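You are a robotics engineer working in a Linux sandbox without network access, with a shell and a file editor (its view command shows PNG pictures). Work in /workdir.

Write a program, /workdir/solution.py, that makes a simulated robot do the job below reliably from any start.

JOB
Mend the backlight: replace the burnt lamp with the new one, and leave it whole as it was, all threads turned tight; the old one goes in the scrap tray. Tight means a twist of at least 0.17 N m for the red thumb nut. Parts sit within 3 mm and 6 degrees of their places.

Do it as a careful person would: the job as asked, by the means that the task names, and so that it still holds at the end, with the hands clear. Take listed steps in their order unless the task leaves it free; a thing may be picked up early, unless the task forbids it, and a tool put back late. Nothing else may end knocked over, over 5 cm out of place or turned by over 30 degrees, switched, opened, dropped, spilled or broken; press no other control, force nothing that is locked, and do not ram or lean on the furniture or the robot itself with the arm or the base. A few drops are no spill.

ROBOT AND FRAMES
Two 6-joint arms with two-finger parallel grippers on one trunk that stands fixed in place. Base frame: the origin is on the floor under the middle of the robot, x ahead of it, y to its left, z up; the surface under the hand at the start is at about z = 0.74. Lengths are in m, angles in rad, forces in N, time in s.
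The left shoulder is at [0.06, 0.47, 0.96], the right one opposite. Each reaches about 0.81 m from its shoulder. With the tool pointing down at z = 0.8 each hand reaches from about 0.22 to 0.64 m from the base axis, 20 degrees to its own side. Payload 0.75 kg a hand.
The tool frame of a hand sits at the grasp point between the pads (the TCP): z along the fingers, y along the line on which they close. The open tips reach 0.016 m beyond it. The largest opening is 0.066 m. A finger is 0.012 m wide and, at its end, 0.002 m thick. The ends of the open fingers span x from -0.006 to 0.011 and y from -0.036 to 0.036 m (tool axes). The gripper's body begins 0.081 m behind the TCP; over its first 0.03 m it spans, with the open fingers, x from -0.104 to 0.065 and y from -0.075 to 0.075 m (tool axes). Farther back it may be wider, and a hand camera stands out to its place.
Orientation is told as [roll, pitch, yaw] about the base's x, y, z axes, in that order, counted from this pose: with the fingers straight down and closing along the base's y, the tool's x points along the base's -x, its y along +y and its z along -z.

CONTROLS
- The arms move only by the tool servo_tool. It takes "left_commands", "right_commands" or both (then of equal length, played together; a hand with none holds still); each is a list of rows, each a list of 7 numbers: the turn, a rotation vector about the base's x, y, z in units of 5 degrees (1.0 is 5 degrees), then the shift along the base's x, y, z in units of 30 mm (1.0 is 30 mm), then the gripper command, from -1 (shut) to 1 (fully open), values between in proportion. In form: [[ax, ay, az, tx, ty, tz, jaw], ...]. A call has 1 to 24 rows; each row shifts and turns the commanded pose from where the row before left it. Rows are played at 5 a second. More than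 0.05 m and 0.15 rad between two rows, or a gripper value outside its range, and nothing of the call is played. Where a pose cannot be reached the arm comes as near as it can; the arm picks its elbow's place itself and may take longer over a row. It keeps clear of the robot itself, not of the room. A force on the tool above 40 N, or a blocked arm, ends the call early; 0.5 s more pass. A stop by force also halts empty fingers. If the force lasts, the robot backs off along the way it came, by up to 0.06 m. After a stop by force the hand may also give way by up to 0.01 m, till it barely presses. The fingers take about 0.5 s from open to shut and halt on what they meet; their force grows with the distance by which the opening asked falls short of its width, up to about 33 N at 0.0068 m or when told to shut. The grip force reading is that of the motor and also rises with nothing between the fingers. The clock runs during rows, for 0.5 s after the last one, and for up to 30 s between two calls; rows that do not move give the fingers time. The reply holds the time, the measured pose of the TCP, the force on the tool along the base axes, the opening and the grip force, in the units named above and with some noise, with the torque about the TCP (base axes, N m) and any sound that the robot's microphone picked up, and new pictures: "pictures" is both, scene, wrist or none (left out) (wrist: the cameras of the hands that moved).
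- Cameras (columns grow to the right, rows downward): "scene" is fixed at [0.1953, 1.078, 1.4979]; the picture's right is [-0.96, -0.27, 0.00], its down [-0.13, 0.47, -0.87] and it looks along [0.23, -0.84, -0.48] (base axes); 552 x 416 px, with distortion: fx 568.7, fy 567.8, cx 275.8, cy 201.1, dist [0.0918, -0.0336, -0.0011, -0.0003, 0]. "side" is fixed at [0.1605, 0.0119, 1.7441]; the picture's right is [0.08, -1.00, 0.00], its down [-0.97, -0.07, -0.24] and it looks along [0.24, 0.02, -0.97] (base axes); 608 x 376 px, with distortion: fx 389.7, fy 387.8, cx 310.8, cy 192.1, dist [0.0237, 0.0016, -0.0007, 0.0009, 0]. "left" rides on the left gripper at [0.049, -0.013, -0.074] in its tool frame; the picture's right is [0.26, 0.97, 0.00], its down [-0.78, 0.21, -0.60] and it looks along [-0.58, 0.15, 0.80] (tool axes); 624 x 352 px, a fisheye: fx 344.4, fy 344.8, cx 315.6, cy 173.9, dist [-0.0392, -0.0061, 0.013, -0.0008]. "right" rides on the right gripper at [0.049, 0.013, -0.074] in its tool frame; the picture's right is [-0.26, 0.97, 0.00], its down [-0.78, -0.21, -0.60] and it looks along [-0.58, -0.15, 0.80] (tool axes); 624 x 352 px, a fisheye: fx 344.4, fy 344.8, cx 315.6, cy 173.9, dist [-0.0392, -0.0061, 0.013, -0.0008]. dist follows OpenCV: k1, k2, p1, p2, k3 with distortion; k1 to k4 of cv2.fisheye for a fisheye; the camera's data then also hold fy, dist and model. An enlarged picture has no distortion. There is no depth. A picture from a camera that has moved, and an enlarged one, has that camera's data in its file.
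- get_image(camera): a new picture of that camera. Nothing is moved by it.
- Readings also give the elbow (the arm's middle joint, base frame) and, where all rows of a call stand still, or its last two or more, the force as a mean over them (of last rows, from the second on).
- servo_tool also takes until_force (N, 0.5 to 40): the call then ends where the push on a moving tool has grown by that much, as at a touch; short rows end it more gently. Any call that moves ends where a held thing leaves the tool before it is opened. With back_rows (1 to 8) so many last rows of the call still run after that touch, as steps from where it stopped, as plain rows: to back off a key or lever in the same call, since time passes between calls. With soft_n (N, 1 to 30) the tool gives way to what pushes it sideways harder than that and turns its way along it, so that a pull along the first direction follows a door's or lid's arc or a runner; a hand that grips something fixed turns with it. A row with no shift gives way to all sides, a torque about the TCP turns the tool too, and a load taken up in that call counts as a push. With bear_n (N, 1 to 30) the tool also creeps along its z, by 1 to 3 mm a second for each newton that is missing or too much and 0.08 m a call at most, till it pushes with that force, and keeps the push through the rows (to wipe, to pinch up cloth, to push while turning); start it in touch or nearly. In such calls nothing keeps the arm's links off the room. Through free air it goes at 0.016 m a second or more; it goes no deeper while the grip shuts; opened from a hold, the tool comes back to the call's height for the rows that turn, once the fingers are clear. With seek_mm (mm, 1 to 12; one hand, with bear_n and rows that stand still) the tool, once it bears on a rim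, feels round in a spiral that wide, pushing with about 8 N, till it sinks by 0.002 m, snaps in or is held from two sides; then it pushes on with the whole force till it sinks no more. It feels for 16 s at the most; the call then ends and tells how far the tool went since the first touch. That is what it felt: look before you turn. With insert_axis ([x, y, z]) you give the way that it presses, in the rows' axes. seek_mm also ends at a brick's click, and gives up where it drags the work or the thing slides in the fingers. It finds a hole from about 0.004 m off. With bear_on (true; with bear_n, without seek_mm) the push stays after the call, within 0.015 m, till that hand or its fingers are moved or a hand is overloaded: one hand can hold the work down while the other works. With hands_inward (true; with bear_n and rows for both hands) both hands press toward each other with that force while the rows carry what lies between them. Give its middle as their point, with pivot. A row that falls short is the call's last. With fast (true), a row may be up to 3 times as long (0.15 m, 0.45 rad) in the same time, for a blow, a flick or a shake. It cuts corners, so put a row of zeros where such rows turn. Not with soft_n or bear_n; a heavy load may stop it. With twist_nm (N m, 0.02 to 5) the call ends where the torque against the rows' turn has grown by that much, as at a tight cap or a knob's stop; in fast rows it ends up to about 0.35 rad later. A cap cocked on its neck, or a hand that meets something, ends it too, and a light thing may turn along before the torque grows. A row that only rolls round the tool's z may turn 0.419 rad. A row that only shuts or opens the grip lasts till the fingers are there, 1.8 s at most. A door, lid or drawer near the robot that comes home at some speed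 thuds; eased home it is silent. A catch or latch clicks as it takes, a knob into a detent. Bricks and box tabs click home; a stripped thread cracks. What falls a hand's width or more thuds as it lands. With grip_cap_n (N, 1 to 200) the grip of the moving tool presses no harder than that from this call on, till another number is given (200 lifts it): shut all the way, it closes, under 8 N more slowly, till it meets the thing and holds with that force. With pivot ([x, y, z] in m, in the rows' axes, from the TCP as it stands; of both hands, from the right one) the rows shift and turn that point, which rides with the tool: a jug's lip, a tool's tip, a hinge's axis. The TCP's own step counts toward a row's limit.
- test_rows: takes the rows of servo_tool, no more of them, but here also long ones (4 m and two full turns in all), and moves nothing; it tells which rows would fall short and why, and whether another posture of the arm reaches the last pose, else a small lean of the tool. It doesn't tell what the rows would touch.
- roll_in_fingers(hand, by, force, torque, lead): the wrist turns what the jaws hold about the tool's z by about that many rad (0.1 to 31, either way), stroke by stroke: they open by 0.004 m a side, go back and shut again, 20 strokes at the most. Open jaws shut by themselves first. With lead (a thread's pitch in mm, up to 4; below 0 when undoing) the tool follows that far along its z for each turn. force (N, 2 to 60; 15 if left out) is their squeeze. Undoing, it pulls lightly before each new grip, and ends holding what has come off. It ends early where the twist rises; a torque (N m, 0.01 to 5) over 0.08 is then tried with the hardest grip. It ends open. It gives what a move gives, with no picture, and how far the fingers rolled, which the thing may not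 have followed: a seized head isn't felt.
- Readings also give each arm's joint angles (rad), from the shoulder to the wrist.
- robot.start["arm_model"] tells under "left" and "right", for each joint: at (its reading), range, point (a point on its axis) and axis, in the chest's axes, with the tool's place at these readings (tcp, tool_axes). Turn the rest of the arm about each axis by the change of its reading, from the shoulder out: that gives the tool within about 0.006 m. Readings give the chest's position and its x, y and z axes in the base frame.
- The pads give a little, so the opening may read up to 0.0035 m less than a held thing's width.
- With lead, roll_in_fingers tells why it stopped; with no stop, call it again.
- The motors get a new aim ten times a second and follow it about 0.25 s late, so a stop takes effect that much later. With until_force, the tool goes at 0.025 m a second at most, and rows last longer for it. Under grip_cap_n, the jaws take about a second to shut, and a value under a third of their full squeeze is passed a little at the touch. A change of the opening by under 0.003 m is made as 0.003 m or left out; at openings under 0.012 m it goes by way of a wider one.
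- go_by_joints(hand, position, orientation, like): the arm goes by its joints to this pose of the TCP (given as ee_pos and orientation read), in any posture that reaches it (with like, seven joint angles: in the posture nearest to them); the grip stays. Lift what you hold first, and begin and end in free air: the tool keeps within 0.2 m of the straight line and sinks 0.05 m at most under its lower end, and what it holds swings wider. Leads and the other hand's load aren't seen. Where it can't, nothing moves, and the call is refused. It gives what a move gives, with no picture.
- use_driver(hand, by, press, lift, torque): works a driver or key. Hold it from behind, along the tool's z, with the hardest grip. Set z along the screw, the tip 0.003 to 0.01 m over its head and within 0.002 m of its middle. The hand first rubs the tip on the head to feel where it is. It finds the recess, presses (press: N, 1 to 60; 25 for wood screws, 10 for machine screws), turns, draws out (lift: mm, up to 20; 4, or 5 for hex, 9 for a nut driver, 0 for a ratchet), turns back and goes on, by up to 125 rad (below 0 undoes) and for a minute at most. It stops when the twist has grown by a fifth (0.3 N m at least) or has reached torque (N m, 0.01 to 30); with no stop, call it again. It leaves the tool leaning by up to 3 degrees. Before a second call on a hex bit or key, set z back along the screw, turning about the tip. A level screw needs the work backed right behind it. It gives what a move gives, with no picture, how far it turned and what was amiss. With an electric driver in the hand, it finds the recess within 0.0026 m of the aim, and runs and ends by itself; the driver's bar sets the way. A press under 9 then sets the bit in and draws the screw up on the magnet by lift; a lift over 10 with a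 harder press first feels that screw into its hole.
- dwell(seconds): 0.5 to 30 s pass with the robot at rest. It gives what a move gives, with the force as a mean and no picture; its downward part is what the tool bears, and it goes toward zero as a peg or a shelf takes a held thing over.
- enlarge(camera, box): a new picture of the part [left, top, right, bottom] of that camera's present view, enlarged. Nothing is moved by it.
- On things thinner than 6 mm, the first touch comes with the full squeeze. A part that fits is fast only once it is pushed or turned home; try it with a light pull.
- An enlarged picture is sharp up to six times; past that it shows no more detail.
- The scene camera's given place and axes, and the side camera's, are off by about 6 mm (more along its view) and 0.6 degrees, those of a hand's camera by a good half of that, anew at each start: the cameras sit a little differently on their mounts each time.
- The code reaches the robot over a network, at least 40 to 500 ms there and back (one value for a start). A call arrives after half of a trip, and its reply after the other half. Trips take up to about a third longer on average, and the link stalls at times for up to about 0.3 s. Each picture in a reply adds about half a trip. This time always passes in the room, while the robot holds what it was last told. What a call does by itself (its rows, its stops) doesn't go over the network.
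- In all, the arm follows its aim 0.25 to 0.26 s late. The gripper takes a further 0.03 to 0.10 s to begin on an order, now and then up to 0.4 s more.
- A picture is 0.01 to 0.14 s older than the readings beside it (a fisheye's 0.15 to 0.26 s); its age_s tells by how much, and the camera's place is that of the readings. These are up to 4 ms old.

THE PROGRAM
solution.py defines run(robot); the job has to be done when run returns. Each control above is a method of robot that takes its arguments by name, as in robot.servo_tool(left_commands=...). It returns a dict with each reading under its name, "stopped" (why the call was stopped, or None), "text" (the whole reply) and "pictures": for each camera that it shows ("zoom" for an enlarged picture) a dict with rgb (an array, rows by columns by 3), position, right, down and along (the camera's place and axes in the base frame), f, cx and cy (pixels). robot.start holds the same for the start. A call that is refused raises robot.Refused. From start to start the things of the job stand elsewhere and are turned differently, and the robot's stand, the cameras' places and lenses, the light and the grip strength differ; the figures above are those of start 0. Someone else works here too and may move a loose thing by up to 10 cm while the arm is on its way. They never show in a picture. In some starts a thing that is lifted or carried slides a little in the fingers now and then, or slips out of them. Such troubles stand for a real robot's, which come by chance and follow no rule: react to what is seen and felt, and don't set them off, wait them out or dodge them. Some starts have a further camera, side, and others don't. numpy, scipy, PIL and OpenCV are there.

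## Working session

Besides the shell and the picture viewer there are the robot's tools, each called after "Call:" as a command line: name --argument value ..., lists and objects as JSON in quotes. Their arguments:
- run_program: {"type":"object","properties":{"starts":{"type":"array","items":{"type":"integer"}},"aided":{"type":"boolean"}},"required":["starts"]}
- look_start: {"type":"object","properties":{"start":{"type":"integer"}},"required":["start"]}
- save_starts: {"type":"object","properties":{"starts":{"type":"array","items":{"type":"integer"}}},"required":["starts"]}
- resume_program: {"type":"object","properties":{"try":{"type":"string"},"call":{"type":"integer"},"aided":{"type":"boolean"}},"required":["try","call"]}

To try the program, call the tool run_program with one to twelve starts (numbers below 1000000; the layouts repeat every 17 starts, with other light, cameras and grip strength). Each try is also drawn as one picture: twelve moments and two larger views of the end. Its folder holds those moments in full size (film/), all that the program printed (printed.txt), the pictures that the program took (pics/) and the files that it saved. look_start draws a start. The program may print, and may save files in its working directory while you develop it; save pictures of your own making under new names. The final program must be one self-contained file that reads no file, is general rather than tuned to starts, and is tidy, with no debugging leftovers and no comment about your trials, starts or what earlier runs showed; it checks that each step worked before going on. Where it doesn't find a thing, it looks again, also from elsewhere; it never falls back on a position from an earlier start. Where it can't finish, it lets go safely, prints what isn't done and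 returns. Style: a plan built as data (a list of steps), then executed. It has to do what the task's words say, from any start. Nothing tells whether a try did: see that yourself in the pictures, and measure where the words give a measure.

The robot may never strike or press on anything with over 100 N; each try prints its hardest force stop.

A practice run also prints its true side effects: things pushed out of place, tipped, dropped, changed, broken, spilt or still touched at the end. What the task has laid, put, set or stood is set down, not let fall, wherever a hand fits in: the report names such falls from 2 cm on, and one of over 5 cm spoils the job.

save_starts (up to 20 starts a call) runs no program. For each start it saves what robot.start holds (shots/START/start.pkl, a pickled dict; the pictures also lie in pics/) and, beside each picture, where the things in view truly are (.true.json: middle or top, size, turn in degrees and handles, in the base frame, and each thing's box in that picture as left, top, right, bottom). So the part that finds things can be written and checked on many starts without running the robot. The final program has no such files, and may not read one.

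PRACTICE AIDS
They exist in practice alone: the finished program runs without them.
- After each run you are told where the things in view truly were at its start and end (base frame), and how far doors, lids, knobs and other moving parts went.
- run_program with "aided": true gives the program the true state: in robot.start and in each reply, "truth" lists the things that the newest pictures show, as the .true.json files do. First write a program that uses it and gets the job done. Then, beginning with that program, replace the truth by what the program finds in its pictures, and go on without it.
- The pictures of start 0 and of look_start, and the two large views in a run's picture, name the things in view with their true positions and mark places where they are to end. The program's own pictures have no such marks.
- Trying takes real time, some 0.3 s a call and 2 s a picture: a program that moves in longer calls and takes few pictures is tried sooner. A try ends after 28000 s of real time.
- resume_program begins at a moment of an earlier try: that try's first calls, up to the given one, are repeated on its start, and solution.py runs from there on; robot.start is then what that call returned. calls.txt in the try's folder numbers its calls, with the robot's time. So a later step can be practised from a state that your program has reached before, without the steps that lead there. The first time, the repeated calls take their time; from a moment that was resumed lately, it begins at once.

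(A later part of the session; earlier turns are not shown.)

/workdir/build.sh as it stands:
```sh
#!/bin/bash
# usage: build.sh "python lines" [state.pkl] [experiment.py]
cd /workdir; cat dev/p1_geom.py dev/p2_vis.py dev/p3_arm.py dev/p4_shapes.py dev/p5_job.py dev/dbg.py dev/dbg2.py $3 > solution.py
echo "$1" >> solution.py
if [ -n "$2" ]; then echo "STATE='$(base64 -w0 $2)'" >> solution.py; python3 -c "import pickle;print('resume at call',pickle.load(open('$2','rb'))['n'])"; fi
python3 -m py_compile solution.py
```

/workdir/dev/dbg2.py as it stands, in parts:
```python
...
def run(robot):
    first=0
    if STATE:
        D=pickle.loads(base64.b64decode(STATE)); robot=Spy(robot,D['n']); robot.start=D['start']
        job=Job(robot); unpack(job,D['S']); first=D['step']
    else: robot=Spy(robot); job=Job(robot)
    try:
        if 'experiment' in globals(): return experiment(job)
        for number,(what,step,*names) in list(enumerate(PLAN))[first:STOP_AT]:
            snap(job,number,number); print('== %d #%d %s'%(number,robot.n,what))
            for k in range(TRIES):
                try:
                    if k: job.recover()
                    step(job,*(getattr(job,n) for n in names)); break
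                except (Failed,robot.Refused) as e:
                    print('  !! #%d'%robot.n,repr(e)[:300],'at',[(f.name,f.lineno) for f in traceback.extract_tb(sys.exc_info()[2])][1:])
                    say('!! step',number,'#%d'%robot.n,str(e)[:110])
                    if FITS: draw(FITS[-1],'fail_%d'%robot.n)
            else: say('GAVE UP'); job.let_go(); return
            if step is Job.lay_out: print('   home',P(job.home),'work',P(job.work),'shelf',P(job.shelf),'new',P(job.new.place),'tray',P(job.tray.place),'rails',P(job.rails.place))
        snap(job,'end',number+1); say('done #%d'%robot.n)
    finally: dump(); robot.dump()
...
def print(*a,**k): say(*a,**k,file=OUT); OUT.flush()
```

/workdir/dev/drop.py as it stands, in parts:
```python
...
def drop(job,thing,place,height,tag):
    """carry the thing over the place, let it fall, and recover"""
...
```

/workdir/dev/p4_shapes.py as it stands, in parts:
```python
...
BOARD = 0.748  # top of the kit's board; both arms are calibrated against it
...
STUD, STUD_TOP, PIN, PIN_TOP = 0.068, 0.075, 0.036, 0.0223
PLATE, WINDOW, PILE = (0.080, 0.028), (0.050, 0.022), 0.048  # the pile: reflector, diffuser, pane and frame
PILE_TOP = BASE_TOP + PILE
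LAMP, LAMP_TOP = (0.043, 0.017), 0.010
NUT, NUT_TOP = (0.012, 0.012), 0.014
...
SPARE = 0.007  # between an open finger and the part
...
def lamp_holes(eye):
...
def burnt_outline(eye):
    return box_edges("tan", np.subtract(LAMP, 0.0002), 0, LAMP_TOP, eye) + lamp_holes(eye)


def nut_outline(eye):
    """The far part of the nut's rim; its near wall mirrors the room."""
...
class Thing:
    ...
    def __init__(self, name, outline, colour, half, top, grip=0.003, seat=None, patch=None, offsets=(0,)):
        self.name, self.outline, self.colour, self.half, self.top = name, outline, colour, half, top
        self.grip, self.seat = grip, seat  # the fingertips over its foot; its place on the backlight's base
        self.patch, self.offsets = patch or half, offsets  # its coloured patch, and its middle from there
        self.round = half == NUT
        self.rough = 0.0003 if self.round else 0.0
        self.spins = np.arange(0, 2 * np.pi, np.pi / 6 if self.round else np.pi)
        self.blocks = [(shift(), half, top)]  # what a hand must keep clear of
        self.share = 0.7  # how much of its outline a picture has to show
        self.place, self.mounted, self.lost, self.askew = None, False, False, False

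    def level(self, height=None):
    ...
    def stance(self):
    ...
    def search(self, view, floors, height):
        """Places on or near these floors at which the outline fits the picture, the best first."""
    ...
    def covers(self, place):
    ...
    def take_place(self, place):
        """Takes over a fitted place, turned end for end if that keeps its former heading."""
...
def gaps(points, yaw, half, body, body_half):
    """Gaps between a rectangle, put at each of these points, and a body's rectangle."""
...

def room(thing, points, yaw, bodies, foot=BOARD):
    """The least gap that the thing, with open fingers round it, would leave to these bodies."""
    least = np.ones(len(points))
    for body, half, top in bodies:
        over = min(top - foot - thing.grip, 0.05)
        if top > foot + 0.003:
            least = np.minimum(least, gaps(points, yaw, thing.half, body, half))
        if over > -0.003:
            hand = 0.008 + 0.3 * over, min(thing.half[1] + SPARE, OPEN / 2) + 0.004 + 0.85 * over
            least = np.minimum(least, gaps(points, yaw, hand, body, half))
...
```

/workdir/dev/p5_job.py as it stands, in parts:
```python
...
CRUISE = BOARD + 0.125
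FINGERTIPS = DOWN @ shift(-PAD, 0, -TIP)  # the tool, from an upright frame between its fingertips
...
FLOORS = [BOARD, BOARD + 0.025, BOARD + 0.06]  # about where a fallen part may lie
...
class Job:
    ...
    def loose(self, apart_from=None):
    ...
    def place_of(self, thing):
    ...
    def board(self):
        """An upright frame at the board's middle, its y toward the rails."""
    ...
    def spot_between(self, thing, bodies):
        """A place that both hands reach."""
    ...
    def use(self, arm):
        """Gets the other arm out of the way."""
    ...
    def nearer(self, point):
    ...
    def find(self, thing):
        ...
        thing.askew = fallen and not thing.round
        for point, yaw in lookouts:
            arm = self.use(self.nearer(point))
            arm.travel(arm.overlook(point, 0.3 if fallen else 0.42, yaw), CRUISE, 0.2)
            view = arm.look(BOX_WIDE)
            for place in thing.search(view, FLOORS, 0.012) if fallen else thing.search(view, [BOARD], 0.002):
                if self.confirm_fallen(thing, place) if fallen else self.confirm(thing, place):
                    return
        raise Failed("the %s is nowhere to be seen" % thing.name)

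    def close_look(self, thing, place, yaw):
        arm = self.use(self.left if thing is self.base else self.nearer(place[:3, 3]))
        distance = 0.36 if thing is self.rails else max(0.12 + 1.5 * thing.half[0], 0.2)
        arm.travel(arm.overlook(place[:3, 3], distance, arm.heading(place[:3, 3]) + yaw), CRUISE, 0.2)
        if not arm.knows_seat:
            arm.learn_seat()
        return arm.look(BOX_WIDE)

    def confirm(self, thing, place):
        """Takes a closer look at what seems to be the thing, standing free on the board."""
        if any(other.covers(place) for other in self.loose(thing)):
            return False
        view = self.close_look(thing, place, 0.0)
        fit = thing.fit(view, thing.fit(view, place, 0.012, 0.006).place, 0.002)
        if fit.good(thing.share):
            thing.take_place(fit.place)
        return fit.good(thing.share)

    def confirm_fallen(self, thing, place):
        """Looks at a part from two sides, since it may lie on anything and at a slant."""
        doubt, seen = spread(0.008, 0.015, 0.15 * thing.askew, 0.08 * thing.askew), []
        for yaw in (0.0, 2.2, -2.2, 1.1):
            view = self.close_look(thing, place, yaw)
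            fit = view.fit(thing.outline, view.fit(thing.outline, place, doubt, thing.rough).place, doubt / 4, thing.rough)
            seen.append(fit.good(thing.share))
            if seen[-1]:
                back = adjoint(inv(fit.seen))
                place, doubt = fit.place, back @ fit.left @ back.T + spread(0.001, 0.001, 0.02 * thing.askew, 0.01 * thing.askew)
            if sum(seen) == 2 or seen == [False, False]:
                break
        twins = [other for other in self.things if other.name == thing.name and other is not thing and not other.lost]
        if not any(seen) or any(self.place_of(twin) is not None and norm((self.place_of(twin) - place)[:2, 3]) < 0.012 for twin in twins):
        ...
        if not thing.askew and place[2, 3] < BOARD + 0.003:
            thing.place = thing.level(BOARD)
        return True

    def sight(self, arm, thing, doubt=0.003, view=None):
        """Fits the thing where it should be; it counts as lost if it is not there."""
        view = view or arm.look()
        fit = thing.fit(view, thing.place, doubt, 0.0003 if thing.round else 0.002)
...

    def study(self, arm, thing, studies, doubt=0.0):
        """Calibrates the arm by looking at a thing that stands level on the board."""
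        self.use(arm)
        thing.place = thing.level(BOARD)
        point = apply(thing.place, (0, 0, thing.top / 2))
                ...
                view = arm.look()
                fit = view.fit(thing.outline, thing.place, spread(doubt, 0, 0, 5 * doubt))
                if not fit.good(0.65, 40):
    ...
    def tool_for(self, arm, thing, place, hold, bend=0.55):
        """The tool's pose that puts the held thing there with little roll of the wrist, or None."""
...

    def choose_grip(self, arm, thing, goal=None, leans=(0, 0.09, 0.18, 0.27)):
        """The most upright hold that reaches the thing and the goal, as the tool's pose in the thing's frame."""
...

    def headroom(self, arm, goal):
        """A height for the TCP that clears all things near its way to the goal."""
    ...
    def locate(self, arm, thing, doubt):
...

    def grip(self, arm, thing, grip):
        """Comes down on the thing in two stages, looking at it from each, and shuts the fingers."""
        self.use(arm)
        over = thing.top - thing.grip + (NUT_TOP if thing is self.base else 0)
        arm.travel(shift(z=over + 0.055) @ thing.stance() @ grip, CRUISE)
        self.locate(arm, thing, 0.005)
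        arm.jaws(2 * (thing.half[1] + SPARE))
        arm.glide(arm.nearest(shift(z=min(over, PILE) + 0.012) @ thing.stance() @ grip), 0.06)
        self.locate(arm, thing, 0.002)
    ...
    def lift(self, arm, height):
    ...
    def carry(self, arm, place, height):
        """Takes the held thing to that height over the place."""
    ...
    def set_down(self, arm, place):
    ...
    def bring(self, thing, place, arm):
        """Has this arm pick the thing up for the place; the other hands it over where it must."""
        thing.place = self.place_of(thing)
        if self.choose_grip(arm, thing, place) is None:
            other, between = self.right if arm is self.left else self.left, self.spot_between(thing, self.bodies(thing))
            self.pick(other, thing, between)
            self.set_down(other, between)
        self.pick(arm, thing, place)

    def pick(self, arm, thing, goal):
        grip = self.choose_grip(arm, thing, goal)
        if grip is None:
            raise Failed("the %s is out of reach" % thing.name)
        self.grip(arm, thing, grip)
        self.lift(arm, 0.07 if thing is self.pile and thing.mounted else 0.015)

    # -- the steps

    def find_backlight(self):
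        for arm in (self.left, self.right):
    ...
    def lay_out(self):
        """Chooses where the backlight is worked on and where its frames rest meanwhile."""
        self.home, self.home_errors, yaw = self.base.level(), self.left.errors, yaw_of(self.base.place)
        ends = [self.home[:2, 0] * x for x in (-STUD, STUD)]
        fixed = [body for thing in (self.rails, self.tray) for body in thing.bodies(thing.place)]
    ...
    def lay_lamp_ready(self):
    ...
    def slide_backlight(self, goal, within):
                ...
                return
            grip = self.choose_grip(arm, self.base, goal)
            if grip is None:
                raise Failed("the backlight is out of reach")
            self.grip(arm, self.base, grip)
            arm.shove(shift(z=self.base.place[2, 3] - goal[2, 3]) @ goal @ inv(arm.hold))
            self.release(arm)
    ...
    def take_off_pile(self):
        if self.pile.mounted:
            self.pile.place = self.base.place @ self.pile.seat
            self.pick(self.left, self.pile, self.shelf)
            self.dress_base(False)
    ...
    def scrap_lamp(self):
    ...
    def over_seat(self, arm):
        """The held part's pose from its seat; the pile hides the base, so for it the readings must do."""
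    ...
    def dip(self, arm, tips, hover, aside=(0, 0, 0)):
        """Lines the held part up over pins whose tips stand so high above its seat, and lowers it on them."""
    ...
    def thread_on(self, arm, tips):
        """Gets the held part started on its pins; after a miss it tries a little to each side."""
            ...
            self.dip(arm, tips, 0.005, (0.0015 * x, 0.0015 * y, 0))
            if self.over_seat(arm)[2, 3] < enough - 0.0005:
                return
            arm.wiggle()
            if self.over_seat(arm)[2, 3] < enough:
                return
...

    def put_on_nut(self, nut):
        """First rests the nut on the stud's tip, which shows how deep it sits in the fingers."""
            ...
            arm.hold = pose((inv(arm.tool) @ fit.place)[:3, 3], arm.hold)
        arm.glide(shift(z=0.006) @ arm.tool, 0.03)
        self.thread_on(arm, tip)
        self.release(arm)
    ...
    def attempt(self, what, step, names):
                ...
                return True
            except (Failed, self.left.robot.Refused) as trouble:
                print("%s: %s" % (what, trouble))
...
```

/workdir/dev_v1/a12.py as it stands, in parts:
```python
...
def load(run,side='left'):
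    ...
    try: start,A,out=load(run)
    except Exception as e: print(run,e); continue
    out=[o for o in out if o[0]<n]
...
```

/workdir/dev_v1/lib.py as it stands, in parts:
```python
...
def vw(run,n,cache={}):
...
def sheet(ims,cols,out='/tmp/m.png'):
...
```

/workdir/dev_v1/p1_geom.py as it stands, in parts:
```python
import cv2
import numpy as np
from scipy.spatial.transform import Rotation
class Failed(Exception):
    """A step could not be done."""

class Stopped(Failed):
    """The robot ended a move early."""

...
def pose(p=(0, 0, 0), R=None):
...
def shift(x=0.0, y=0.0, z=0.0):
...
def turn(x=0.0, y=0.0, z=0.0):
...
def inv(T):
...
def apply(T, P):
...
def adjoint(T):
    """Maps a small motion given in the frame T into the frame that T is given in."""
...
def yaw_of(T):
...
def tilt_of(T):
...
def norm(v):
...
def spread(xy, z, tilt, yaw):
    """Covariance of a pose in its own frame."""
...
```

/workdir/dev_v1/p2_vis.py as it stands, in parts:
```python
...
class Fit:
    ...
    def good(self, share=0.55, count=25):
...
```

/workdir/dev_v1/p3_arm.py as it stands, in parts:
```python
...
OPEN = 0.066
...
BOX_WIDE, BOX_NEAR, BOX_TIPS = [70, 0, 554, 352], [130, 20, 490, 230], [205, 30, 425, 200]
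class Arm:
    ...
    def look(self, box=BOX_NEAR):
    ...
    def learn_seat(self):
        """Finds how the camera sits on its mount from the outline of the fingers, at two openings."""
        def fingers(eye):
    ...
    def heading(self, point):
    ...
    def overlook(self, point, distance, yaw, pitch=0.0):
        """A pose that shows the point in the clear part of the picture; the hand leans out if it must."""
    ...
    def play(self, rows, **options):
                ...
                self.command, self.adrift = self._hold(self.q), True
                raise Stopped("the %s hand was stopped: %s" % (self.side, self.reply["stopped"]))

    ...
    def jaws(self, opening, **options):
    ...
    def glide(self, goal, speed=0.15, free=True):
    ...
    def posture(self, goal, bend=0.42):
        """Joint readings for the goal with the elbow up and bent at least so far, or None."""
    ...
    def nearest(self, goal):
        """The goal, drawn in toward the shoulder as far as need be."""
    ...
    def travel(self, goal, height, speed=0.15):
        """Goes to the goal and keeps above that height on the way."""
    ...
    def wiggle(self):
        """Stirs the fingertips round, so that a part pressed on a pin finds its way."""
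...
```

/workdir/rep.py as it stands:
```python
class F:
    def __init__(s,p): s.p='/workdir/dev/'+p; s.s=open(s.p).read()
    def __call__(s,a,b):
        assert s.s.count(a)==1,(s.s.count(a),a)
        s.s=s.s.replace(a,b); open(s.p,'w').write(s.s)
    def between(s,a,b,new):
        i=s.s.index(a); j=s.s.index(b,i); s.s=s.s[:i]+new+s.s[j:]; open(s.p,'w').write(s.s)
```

```bash
cd /workdir; cat > /tmp/ed.py <<'E'
exec(open('/workdir/rep.py').read())
s=F('p4_shapes.py')
s('''0, LAMP_TOP, eye) + lamp_holes(eye)


def nut''','''0, LAMP_TOP, eye, walls=False) + lamp_holes(eye)


def nut''')
s.s=s.s[:s.s.index('def room(thing')]+'''def finger_room(thing, points, yaw, bodies, foot):
    """The least gap that open fingers round the thing, whose foot is so high, would leave to these bodies."""
    least = np.ones(len(points))
    for body, half, top in bodies:
        over = min(top - foot - thing.grip, 0.05)
        if over > -0.003:
            hand = 0.008 + 0.3 * over, min(thing.half[1] + SPARE, OPEN / 2) + 0.004 + 0.85 * over
            least = np.minimum(least, gaps(points, yaw, hand, body, half))
    return least


def room(thing, points, yaw, bodies):
    """The least gap that the thing on the board, or the fingers round it, would leave to these bodies."""
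    own = [gaps(points, yaw, thing.half, body, half) for body, half, _ in bodies]
    return np.min(own + [finger_room(thing, points, yaw, bodies, BOARD)], axis=0)
'''
s('''        self.blocks = [(shift(), half, top)]''','''        self.holds = (0, -0.022, 0.022) if half == LAMP else (0,)  # where along it the fingers may go
        self.blocks = [(shift(), half, top)]''')
j=F('p5_job.py')
j.between('''    def choose_grip(self''','''    def headroom''','''    def grip_room(self, thing, grip):
        place, tips = thing.stance(), thing.stance() @ grip @ inv(FINGERTIPS)
        bodies = [] if thing.mounted else self.bodies(thing)
        return finger_room(thing, tips[None, :2, 3], yaw_of(tips), bodies, place[2, 3])[0]

    def choose_grip(self, arm, thing, goal):
        """The most upright hold that reaches the thing and the goal, as the tool's pose in the thing's frame."""
        for lean in (0, 0.09, 0.18, 0.27):
            options = []
            for x, spin in itertools.product(thing.holds, thing.spins):
                grip = shift(x, 0, thing.grip + 0.006 * lean) @ turn(z=spin) @ turn(y=-lean) @ FINGERTIPS
                q = arm.posture(thing.stance() @ grip, 0.85)
                if q is not None and self.tool_for(arm, thing, goal, inv(grip), 0.85) is not None:
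                    space = min(self.grip_room(thing, grip), 0.0 if thing.half == LAMP else 0.015)
                    options.append((abs(q[5]) - 300 * space + 15 * abs(x), len(options), grip))
            if options:
                return min(options)[2]
        return None

''')
j('''        arm.jaws(2 * (thing.half[1] + SPARE))
        arm.glide(arm.nearest(shift(z=min(over''','''        arm.jaws(2 * (thing.half[1] + SPARE + np.clip(self.grip_room(thing, grip), -SPARE / 2, 0)))
        arm.glide(arm.nearest(shift(z=min(over''')
g=F('p1_geom.py')
g('''import cv2
''','''import itertools

import cv2
''')
E
python3 /tmp/ed.py; cat > dev/e24.py <<'E'
def experiment(job):
    B=job.base.level(); R=job.rails.level(BOARD); L=job.burnt
    for tag,place,h in (('base edge',B@shift(0.0,-0.05)@turn(z=0.2),0.095),('base edge across',B@shift(0.0,-0.055)@turn(z=1.3),0.06),
        ('rail',R@shift(-0.11,-0.035),0.05),('pile',job.pile.level(BOARD)@shift(0.01,0.005)@turn(z=0.3),0.08),('base edge low',B@shift(0.0,-0.052),0.03),('rail across',R@shift(-0.1,-0.02)@turn(z=1.2),0.05)):
        if not drop(job,L,place,h,tag): return
    job.scrap_lamp(); say('scrapped',job.left.robot.n)
E
cat dev/drop.py dev/e24.py > /tmp/e.py; ./build.sh "VERBOSE=2" runs/040_start13/state_9.pkl /tmp/e.py
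```

```text
resume at call 346
```

Call:
resume_program --try "040_start13" --call 346 --aided true

```text
start 13: the program ran to its end; ended at 813 s after 214 calls; force stops 0; side effects: none; picture: runs/043_start13/film.png
truly, at the start (base frame, m): new lamp middle [0.31, -0.119, 0.753], turned 99.0 degrees; white reflector middle [0.475, 0.14, 0.774], turned -90.0 degrees; blue diffuser frame middle [0.475, 0.14, 0.788], turned -90.0 degrees; opal pane middle [0.475, 0.14, 0.796], turned -90.0 degrees; wooden field frame middle [0.475, 0.14, 0.806], turned -90.0 degrees; red thumb nut middle [0.475, 0.208, 0.819], turned -90.0 degrees; red thumb nut middle [0.475, 0.072, 0.819], turned -90.0 degrees; scrap tray top [0.457, -0.109, 0.752], turned -96.0 degrees; backlight base middle [0.475, 0.14, 0.786], turned -90.0 degrees; repair kit board middle [0.45, 0.14, 0.748], turned -90.0 degrees; scrap tray middle [0.457, -0.109, 0.76], turned 84.0 degrees
truly, at the end (base frame, m): new lamp middle [0.32, 0.168, 0.753], turned -89.0 degrees; white reflector middle [0.447, 0.369, 0.766], turned -90.0 degrees; blue diffuser frame middle [0.447, 0.369, 0.78], turned -90.0 degrees; opal pane middle [0.447, 0.369, 0.788], turned -90.0 degrees; wooden field frame middle [0.447, 0.369, 0.798], turned -90.0 degrees; red thumb nut middle [0.36, 0.263, 0.755], turned -30.0 degrees; red thumb nut middle [0.323, 0.085, 0.755], turned -54.0 degrees; burnt lamp middle [0.445, 0.36, 0.802], turned -85.0 degrees; scrap tray top [0.457, -0.109, 0.752], turned -96.0 degrees; backlight base middle [0.444, 0.167, 0.786], turned -90.0 degrees; repair kit board middle [0.45, 0.14, 0.748], turned -90.0 degrees; backlight leaflet middle [0.744, 0.142, 0.873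], turned -95.0 degrees; checkered cloth middle [0.779, 0.526, 0.762], its own corners [[0.74, 0.54, 0.741], [0.687, 0.487, 0.772], [0.774, 0.431, 0.741], [0.828, 0.593, 0.746]], 22% lying open; scrap tray middle [0.457, -0.109, 0.76], turned 84.0 degrees
base edge #346 366-382 found (384.1 153.5 760.0|-90.5 t31.0) True true ([0.385, 0.159, 0.761], -90.0, 32)
base edge across #382 405-418 found (384.6 161.2 764.3|-22.0 t15.6) True true ([0.386, 0.166, 0.765], -22.0, 16)
rail #418 439-455 found (560.9 397.3 757.5|-1.6 t19.5) True true ([0.561, 0.403, 0.758], -1.0, 19)
pile #455 477-507 found (435.3 402.7 796.2|-90.4 t1.6) False true ([0.445, 0.36, 0.802], -85.0, 10)
   pick failed #510 the burnt lamp is not where it was
   pick failed #532 the burnt lamp is not where it was
   pick failed #560 the burnt lamp is not where it was
```

```bash
cd /workdir; grep -v "^   #[0-9]* sight l backl" runs/043_start13/log.txt | cut -c1-150 | head -30; cat > /tmp/a.py <<'E'
exec(open('/workdir/dev/lib.py').read())
run='/workdir/runs/043_start13'
L=pickle.load(open(run+'/log.pkl','rb')); N=[l['n'] for l in L if 477<l['n']<=510]; print(N)
sheet([cv2.resize(vw(run,n).rgb[...,::-1].astype(np.uint8),(420,420)) for n in N],4)
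E
python3 /tmp/a.py
```

```text
   #362 in hand burnt lamp [-0.6, 0.0, -1.0] [-0.05, 0.07, -0.07] 0.89 82 w 0.0331
   #388 sight l burnt lamp (386.9 154.0 756.6|-90.8 t32.1) 1.0 65
   #392 sight l burnt lamp (385.9 154.2 757.3|-90.4 t31.2) 0.7 65
   #400 in hand burnt lamp [-1.0, -0.0, -0.3] [0.02, -0.12, -0.21] 0.93 85 w 0.0331
   #422 sight l burnt lamp (385.9 161.3 759.9|-22.1 t16.1) 0.97 107
   #426 sight l burnt lamp (385.8 161.4 759.7|-22.2 t16.0) 0.99 109
   #434 in hand burnt lamp [-0.2, 0.1, 0.7] [0.02, 0.61, 0.37] 0.98 90 w 0.0331
   #460 sight l burnt lamp (560.2 399.4 752.8|-1.8 t18.8) 1.0 84
   #464 sight l burnt lamp (560.1 399.2 752.8|-1.8 t18.9) 1.0 78
   #472 in hand burnt lamp [-0.2, 0.3, 0.3] [-0.15, 0.92, -0.72] 0.97 90 w 0.0331
   #510 sight l burnt lamp (435.3 402.6 791.2|-90.4 t1.6) 0.33 36
   #528 sight l burnt lamp (450.5 361.7 824.0|-90.6 t0.0) 0.53 41
   #532 sight l burnt lamp (450.5 361.7 824.0|-90.6 t0.0) 0.42 46
   #560 sight l burnt lamp (465.6 363.8 783.9|-87.8 t12.5) 0.29 35
[484, 487, 490, 493, 496, 499, 503, 507, 510]
```

View /tmp/m.png

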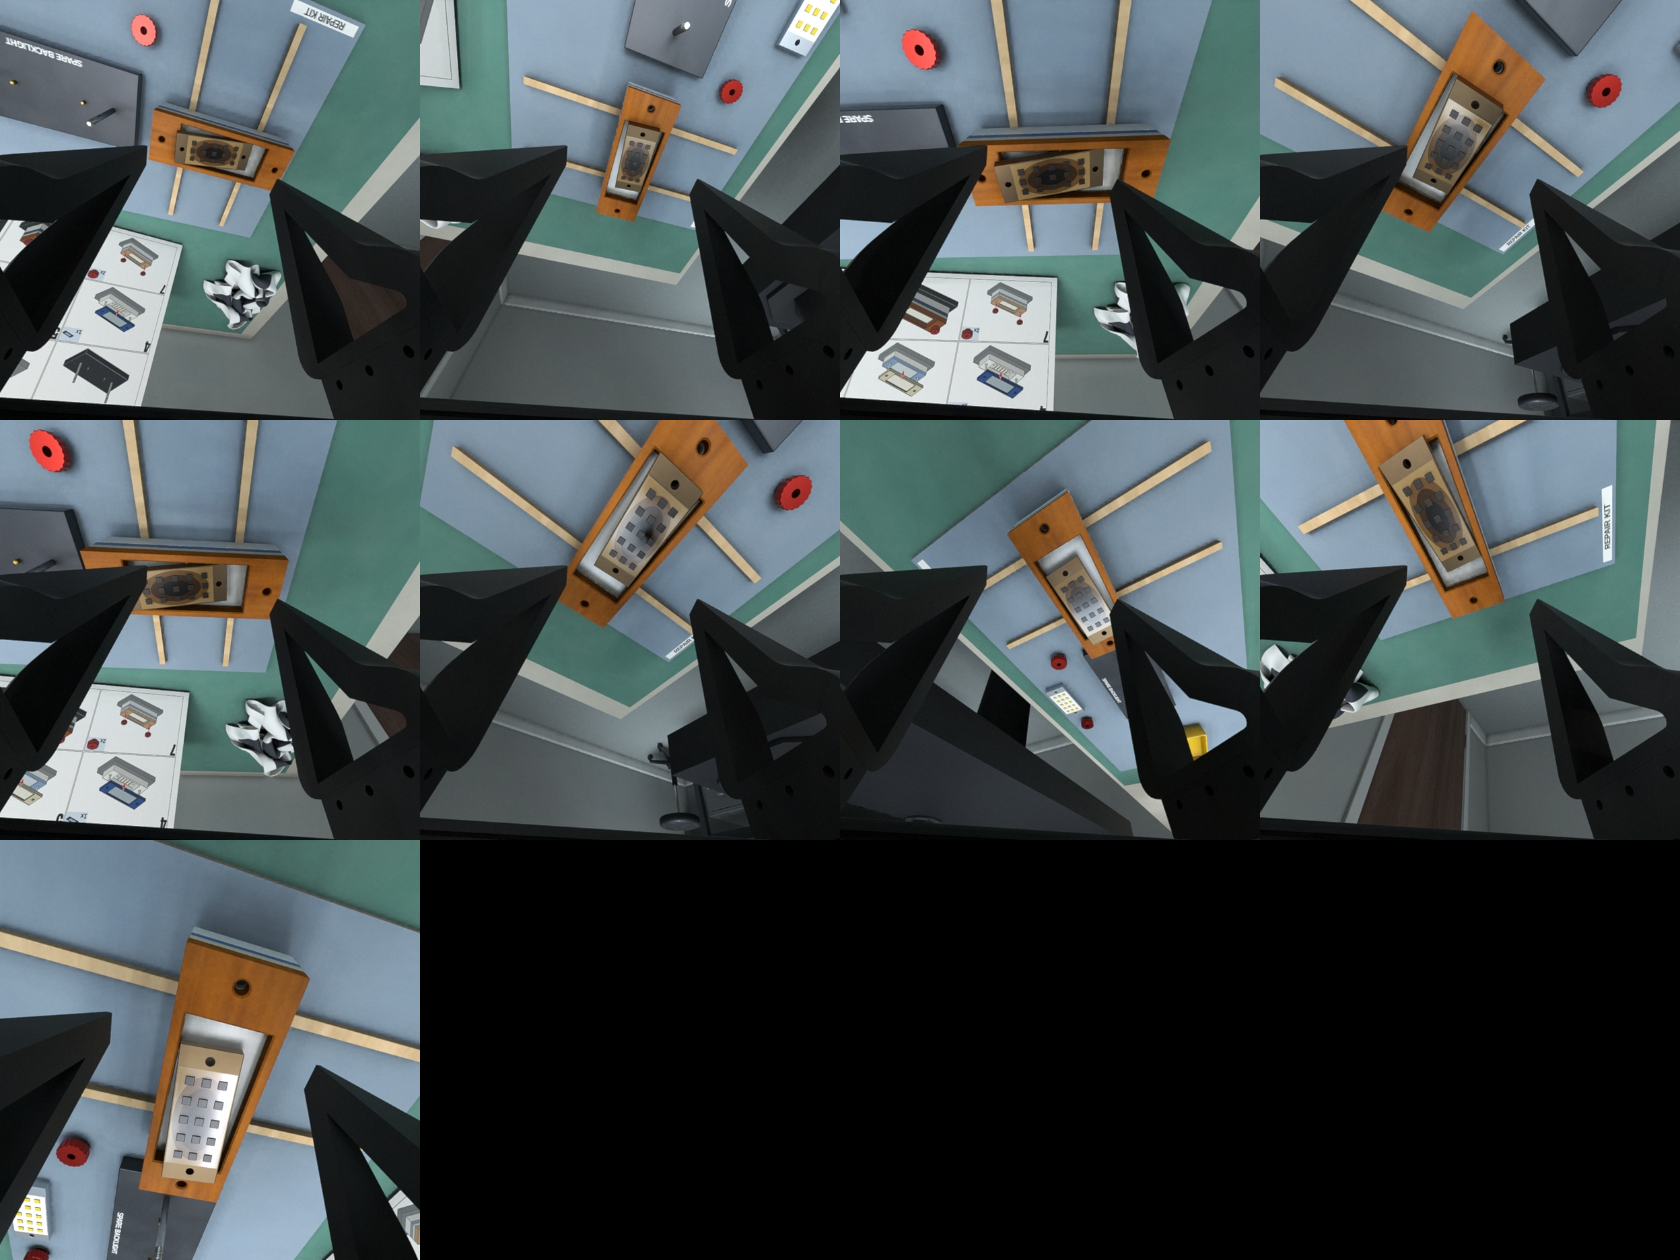

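```bash
cd /workdir; cat > dev/e24.py <<'E'
def experiment(job):
    B=job.base.level(); R=job.rails.level(BOARD); S=job.pile.level(BOARD); N=job.near_nut; L=job.new
    for thing,tag,place,h in ((N,'nut board',B@shift(-0.1,-0.1),0.09),(N,'nut base',B@shift(0.02,-0.03),0.08),(N,'nut window',S@shift(0.03,0.0),0.08),(N,'nut frame end',S@shift(0.066,0.003),0.075),
        (N,'nut rails',R@shift(-0.1,0.02),0.05),
        (L,'lamp base edge',B@shift(0.0,-0.045)@turn(z=0.3),0.06),(L,'lamp rail',R@shift(-0.11,-0.04),0.05),(L,'lamp pile',S@shift(0.01,0.005)@turn(z=0.6),0.08),(L,'lamp window',S,0.08)):
        if not drop(job,thing,place,h,tag): break
    job.lay_lamp_ready(); say('ready',job.left.robot.n)
E
cat dev/drop.py dev/e24.py > /tmp/e.py; ./build.sh "VERBOSE=2" runs/040_start13/state_9.pkl /tmp/e.py
```

```text
resume at call 346
```

Call:
resume_program --try "040_start13" --call 346 --aided true

```text
start 13: the program crashed; ended at 1076 s after 409 calls; force stops 0; side effects: none; picture: runs/044_start13/film.png
truly, at the start (base frame, m): new lamp middle [0.31, -0.119, 0.753], turned 99.0 degrees; white reflector middle [0.475, 0.14, 0.774], turned -90.0 degrees; blue diffuser frame middle [0.475, 0.14, 0.788], turned -90.0 degrees; opal pane middle [0.475, 0.14, 0.796], turned -90.0 degrees; wooden field frame middle [0.475, 0.14, 0.806], turned -90.0 degrees; red thumb nut middle [0.475, 0.208, 0.819], turned -90.0 degrees; red thumb nut middle [0.475, 0.072, 0.819], turned -90.0 degrees; scrap tray top [0.457, -0.109, 0.752], turned -96.0 degrees; backlight base middle [0.475, 0.14, 0.786], turned -90.0 degrees; repair kit board middle [0.45, 0.14, 0.748], turned -90.0 degrees; scrap tray middle [0.457, -0.109, 0.76], turned 84.0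 degrees
truly, at the end (base frame, m): new lamp middle [0.562, 0.372, 0.753], turned 0.0 degrees; white reflector middle [0.448, 0.369, 0.766], turned -90.0 degrees; blue diffuser frame middle [0.448, 0.369, 0.78], turned -90.0 degrees; opal pane middle [0.449, 0.369, 0.788], turned -90.0 degrees; wooden field frame middle [0.449, 0.369, 0.798], turned -90.0 degrees; red thumb nut middle [0.553, 0.341, 0.755], turned -1.0 degrees; red thumb nut middle [0.323, 0.085, 0.755], turned -54.0 degrees; burnt lamp middle [0.444, 0.167, 0.769], turned -90.0 degrees; scrap tray top [0.457, -0.109, 0.752], turned -96.0 degrees; backlight base middle [0.444, 0.167, 0.786], turned -90.0 degrees; repair kit board middle [0.45, 0.14, 0.748], turned -90.0 degrees; scrap tray middle [0.457, -0.109, 0.76], turned 84.0 degrees
nut board #346 365-391 found (344.8 262.1 755.0|180.0 t0.0) False true ([0.345, 0.268, 0.755], -31.0, 0)
nut base #391 413-426 found (406.3 139.1 773.1|180.0 t0.1) False true ([0.407, 0.145, 0.771], -22.0, 0)
nut window #426 445-458 found (448.6 332.5 795.7|-135.0 t0.0) False true ([0.449, 0.338, 0.796], 6.0, 0)
nut frame end #458 483-496 found (449.3 296.2 812.3|180.0 t0.0) False true ([0.45, 0.302, 0.811], -1.0, 0)
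nut rails #496 518-534 found (552.8 340.4 755.0|-153.4 t0.0) False true ([0.553, 0.347, 0.755], -2.0, 0)
lamp base edge #534 556-571 found (385.4 154.4 760.8|-90.7 t34.6) True true ([0.386, 0.16, 0.761], -90.0, 34)
Traceback (most recent call last):
  File "solution.py", line 1631, in run
    if 'experiment' in globals(): return experiment(job)
                                         ~~~~~~~~~~^^^^^
  File "solution.py", line 1689, in experiment
    if not drop(job,thing,place,h,tag): break
           ~~~~^^^^^^^^^^^^^^^^^^^^^^^
  File "solution.py", line 1679, in drop
    try: job.recover()
         ~~~~~~~~~~~^^
  File "solution.py", line 1474, in recover
    self.find(thing)
    ~~~~~~~~~^^^^^^^
  File "solution.py", line 1003, in find
    if self.confirm_fallen(thing, place) if fallen else self.confirm(thing, place):
       ~~~~~~~~~~~~~~~~~~~^^^^^^^^^^^^^^
  File "solution.py", line 1029, in confirm_fallen
    view = self.close_look(thing, place, yaw)
  File "solution.py", line 1010, in close_look
    arm.travel(arm.overlook(place[:3, 3], distance, arm.heading(place[:3, 3]) + yaw), CRUISE, 0.2)
    ~~~~~~~~~~^^^^^^^^^^^^^^^^^^^^^^^^^^^^^^^^^^^^^^^^^^^^^^^^^^^^^^^^^^^^^^^^^^^^^^^^^^^^^^^^^^^^
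  File "solution.py", line 622, in travel
    if norm(gap(self.tool, goal)[:2]) > 0.02 or norm(gap(self.tool, goal)[3:]) > 0.3:
            ~~~^^^^^^^^^^^^^^^^^
  File "solution.py", line 70, in gap
    return np.r_[goal[:3, 3] - T[:3, 3], rotvec(goal[:3, :3] @ T[:3, :3].T)]
                 ~~~~^^^^^^^
TypeError: 'NoneType' object is not subscriptable
```

```bash
cd /workdir; grep -v "^   #[0-9]* sight l backl" runs/044_start13/log.txt | cut -c1-150 | head -50
```

```text
   #350 sight l thumb nut (359.3 258.6 748.2|-179.8 t0.0) 1.0 70
   #354 sight l thumb nut (359.0 258.4 748.1|-179.8 t0.0) 1.0 70
   #362 in hand thumb nut [0.6, 0.0, -0.0] [0.0, 0.0, -0.0] 1.0 37 w 0.0228
   #396 sight l thumb nut (344.6 262.9 748.2|180.0 t0.0) 1.0 70
   #400 sight l thumb nut (344.4 262.8 748.5|180.0 t0.0) 1.0 70
   #408 in hand thumb nut [0.6, -0.3, -0.0] [0.0, 0.0, -0.0] 1.0 37 w 0.0228
   #430 sight l thumb nut (405.4 140.5 766.2|180.0 t0.0) 1.0 70
   #434 sight l thumb nut (405.0 140.5 766.0|180.0 t0.0) 1.0 69
   #440 in hand thumb nut [1.1, 0.0, -0.0] [0.0, 0.0, 0.0] 1.0 38 w 0.023
   #461 sight l thumb nut (448.6 332.7 788.7|-135.0 t0.0) 1.0 70
   #465 sight l thumb nut (448.3 332.9 788.7|-135.0 t0.0) 1.0 70
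   #478 in hand thumb nut [-3.0, 4.5, 0.0] [-0.0, -0.0, -0.0] 1.0 39 w 0.0228
   #499 sight l thumb nut (448.4 296.8 805.3|180.0 t0.0) 1.0 70
   #503 sight l thumb nut (448.3 297.1 805.1|180.0 t0.0) 1.0 70
   #513 in hand thumb nut [0.5, -0.3, -0.0] [0.0, 0.0, -0.0] 1.0 37 w 0.0228
   #540 sight l new lamp (318.9 163.0 747.3|-90.1 t0.1) 1.0 242
   #544 sight l new lamp (318.8 163.1 747.2|-90.1 t0.1) 0.99 240
   #551 in hand new lamp [-1.1, 0.1, -0.3] [-0.18, 0.05, 0.32] 0.97 217 w 0.0331
   #577 sight l new lamp (388.3 155.1 757.6|-90.6 t34.1) 0.99 214
   #581 sight l new lamp (387.9 155.1 757.5|-90.6 t34.2) 0.88 195
   #590 in hand new lamp [-0.0, 0.1, -0.1] [-0.01, 0.29, 0.09] 0.96 216 w 0.0331
```

```bash
cd /workdir; cat > /tmp/ed.py <<'E'
exec(open('/workdir/rep.py').read())
j=F('p5_job.py')
j.between('''        for point, yaw in lookouts:''','''    def sight(self''','''        for point, yaw in lookouts:
            view = self.view_of(self.nearer(point), point, 0.3 if fallen else 0.42, yaw)
            places = [] if view is None else thing.search(view, FLOORS, 0.012) if fallen else thing.search(view, [BOARD], 0.002)
            if any((self.confirm_fallen if fallen else self.confirm)(thing, place) for place in places):
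                return
        raise Failed("the %s is nowhere to be seen" % thing.name)

    def view_of(self, arm, point, distance, yaw, pitch=0.0, box=BOX_WIDE):
        """A picture of the point from that side, or None where the hand cannot get there."""
        goal = arm.overlook(point, distance, yaw, pitch)
        if goal is None:
            return None
        self.use(arm).travel(goal, CRUISE + 0.02, 0.2)
        if not arm.knows_seat and distance < 0.3:
            arm.learn_seat()
        return arm.look(box)

    def close_view(self, thing, place, yaw):
        arm = self.left if thing is self.base else self.nearer(place[:3, 3])
        distance = 0.36 if thing is self.rails else max(0.12 + 1.5 * thing.half[0], 0.2)
        return self.view_of(arm, place[:3, 3], distance, arm.heading(place[:3, 3]) + yaw)

    def confirm(self, thing, place):
        """Takes a closer look at what seems to be the thing, standing free on the board."""
        view = None if any(other.covers(place) for other in self.loose(thing)) else self.close_view(thing, place, 0.0)
        fit = view and thing.fit(view, thing.fit(view, place, 0.012, 0.006).place, 0.002)
        if fit is None or not fit.good(thing.share):
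            return False
        thing.take_place(fit.place)
        return True

    def confirm_fallen(self, thing, place):
        """Looks at a part from two sides, since it may lie on anything and at a slant."""
        doubt, seen = spread(0.008, 0.015, 0.15 * thing.askew, 0.08 * thing.askew), []
        for view in filter(None, (self.close_view(thing, place, yaw) for yaw in (0.0, 2.2, -2.2, 1.1, -1.1))):
            fit = view.fit(thing.outline, view.fit(thing.outline, place, doubt, thing.rough).place, doubt / 4, thing.rough)
            seen.append(fit.good(thing.share))
            if seen[-1]:
                back, place = adjoint(inv(fit.seen)), fit.place
                doubt = back @ fit.left @ back.T + spread(0.001, 0.001, 0.02 * thing.askew, 0.01 * thing.askew)
            if sum(seen) == 2 or seen == [False, False]:
                break
        twins = [self.place_of(other) for other in self.things if other.name == thing.name and not other.lost]
        if not any(seen) or any(norm((twin - place)[:2, 3]) < 0.012 for twin in twins):
            return False
        thing.take_place(place)
        thing.askew = thing.askew and tilt_of(place) > 0.06
        if not thing.askew and place[2, 3] < BOARD + 0.003:
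            thing.place = thing.level(BOARD)
        return True

''')
j.between('''        self.use(arm)
        thing.place = thing.level(BOARD)''','''                fit = view.fit(thing.outline, thing.place, spread(doubt''','''        thing.place = thing.level(BOARD)
        point = apply(thing.place, (0, 0, thing.top / 2))
        for distance, yaw, pitch in studies:
            view = self.view_of(arm, point, distance, arm.heading(point) + yaw, pitch, BOX_NEAR)
            if view is not None:
''')
j('''    def grip(self, arm, thing, grip):
        """Comes down on the thing in two stages, looking at it from each, and shuts the fingers."""
        self.use(arm)
        over = thing.top - thing.grip + (NUT_TOP if thing is self.base else 0)
        arm.travel(shift(z=over + 0.055) @ thing.stance() @ grip, CRUISE)
        self.locate(arm, thing, 0.005)
''','''    def hover(self, arm, thing, grip):
        over = thing.top - thing.grip + (NUT_TOP if thing is self.base else 0)
        self.use(arm).travel(shift(z=over + 0.055) @ thing.stance() @ grip, CRUISE)
        self.locate(arm, thing, 0.005)

    def grip(self, arm, thing, grip):
        """Comes down on the thing in two stages, looking at it from each, and shuts the fingers."""
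        self.hover(arm, thing, grip)
''')
j('''shift(z=min(over, PILE) + 0.012)''','''shift(z=thing.top - thing.grip + 0.012 + 0.008 * (thing is self.base))''')
j('''        self.home, self.home_errors, yaw = self.base.level(), self.left.errors, yaw_of(self.base.place)
''','''        self.hover(self.left, self.base, self.choose_grip(self.left, self.base, self.base.place))
        self.home, self.home_errors, yaw = self.base.level(), self.left.errors, yaw_of(self.base.place)
''')
j('''                        return None

    def headroom''' if False else '''            if options:
                return min(options)[2]
        return None
''','''            if options:
                return min(options)[2]
        raise OutOfReach("the %s is out of the %s hand's reach" % (thing.name, arm.side))
''')
j.between('''        if self.choose_grip(arm, thing, place) is None:
            other''','''        self.lift(arm, 0.07''','''        try:
            self.pick(arm, thing, place)
        except OutOfReach:
            other, between = self.right if arm is self.left else self.left, self.spot_between(thing, self.bodies(thing))
            self.pick(other, thing, between)
            self.set_down(other, between)
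            self.pick(arm, thing, place)

    def pick(self, arm, thing, goal):
        thing.place = self.place_of(thing)
        self.grip(arm, thing, self.choose_grip(arm, thing, goal))
''')
j('''        thing.place = self.place_of(thing)
        try:''','''        try:''')
j('''            self.pile.place = self.base.place @ self.pile.seat
            self.pick''','''            self.pick''')
j('''            grip = self.choose_grip(arm, self.base, goal)
            if grip is None:
                raise Failed("the backlight is out of reach")
            self.grip(arm, self.base, grip)
''','''            self.grip(arm, self.base, self.choose_grip(arm, self.base, goal))
''')
j('''            if self.over_seat(arm)[2, 3] < enough - 0.0005:
                return
            arm.wiggle()
''','''            height = self.over_seat(arm)[2, 3]
            if height < enough - 0.0005:
                return
            if arm.held.round and height > tips + 0.001:
                self.gauge_nut(arm)
            arm.wiggle()
''')
j.between('''    def put_on_nut(self, nut):''','''        arm.glide(shift(z=0.006) @ arm.tool, 0.03)
        self.thread_on(arm, tip)''','''    def gauge_nut(self, arm):
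        """While the held nut rests on its stud's tip, the picture tells how deep it sits in the fingers."""
        view, seat = self.sight(arm, self.base, 0.002), self.base.place @ arm.held.seat
        rest = inv(seat) @ arm.tool @ arm.hold
        rest[2, 3], view.doubt = STUD_TOP - PILE_TOP, spread(1e-5, 1e-5, 1e-5, 1e-5)
        fit = arm.held.fit(view, seat @ rest, 0.003, 1e-5)
        if fit.good(0.6):
            arm.hold = pose((inv(arm.tool) @ fit.place)[:3, 3], arm.hold)

    def put_on_nut(self, nut):
        arm, tip = self.left, STUD_TOP - PILE_TOP
        self.bring(nut, self.base.place @ nut.seat, arm)
        self.carry(arm, self.base.place @ nut.seat, tip + 0.014)
        self.dip(arm, tip, 0.008, (0, 0.007, 0))
        self.gauge_nut(arm)
''')
j('''            except (Failed, self.left.robot.Refused) as trouble:''','''            except Exception as trouble:''')
g=F('p1_geom.py')
g('''class Stopped(Failed):
    """The robot ended a move early."""''','''class OutOfReach(Failed):
    """No grip takes the thing where it is to go."""''')
a=F('p3_arm.py')
a('raise Stopped(','raise Failed(')
d=F('dbg2.py')
d('''                except (Failed,robot.Refused) as e:''','''                except Exception as e:''')
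E
python3 /tmp/ed.py; ./build.sh "VERBOSE=1; TRIES=4"; grep -n "over, PILE\|thing.top - thing.grip" dev/p5_job.py; python3 - <<'E'
import subprocess
print(subprocess.run('cd /workdir; cat dev/p1_geom.py dev/p2_vis.py dev/p3_arm.py dev/p4_shapes.py dev/p5_job.py > /tmp/c.py; python3 -m pyflakes /tmp/c.py',shell=True,capture_output=True,text=True))
E
```

```text
234:        over = thing.top - thing.grip + (NUT_TOP if thing is self.base else 0)
242:        arm.glide(arm.nearest(shift(z=thing.top - thing.grip + 0.012 + 0.008 * (thing is self.base)) @ thing.stance() @ grip), 0.06)
CompletedProcess(args='cd /workdir; cat dev/p1_geom.py dev/p2_vis.py dev/p3_arm.py dev/p4_shapes.py dev/p5_job.py > /tmp/c.py; python3 -m pyflakes /tmp/c.py', returncode=1, stdout='', stderr='
python3.13: No module named pyflakes\n')
```

```bash
cd /workdir; cat > /tmp/ed.py <<'E'
exec(open('/workdir/rep.py').read())
j=F('p5_job.py')
j('''        over = thing.top - thing.grip + (NUT_TOP if thing is self.base else 0)
        self.use(arm).travel(shift(z=over + 0.055) @''','''        self.use(arm).travel(shift(z=thing.top + HOVER) @''')
j(''' + 0.012 + 0.008 * (thing is self.base))''',''' + 0.012)''')
j('''shift(z=thing.top + 0.045) @ arm.tool''','''shift(z=thing.top + HOVER) @ arm.tool''')
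j('''CRUISE = BOARD + 0.125
''','''CRUISE, HOVER = BOARD + 0.125, 0.05  # the TCP's height between places; how far it stops over a thing to look
''')
E
python3 /tmp/ed.py; ./build.sh "VERBOSE=1; TRIES=4"
```

```text
(no output)
```

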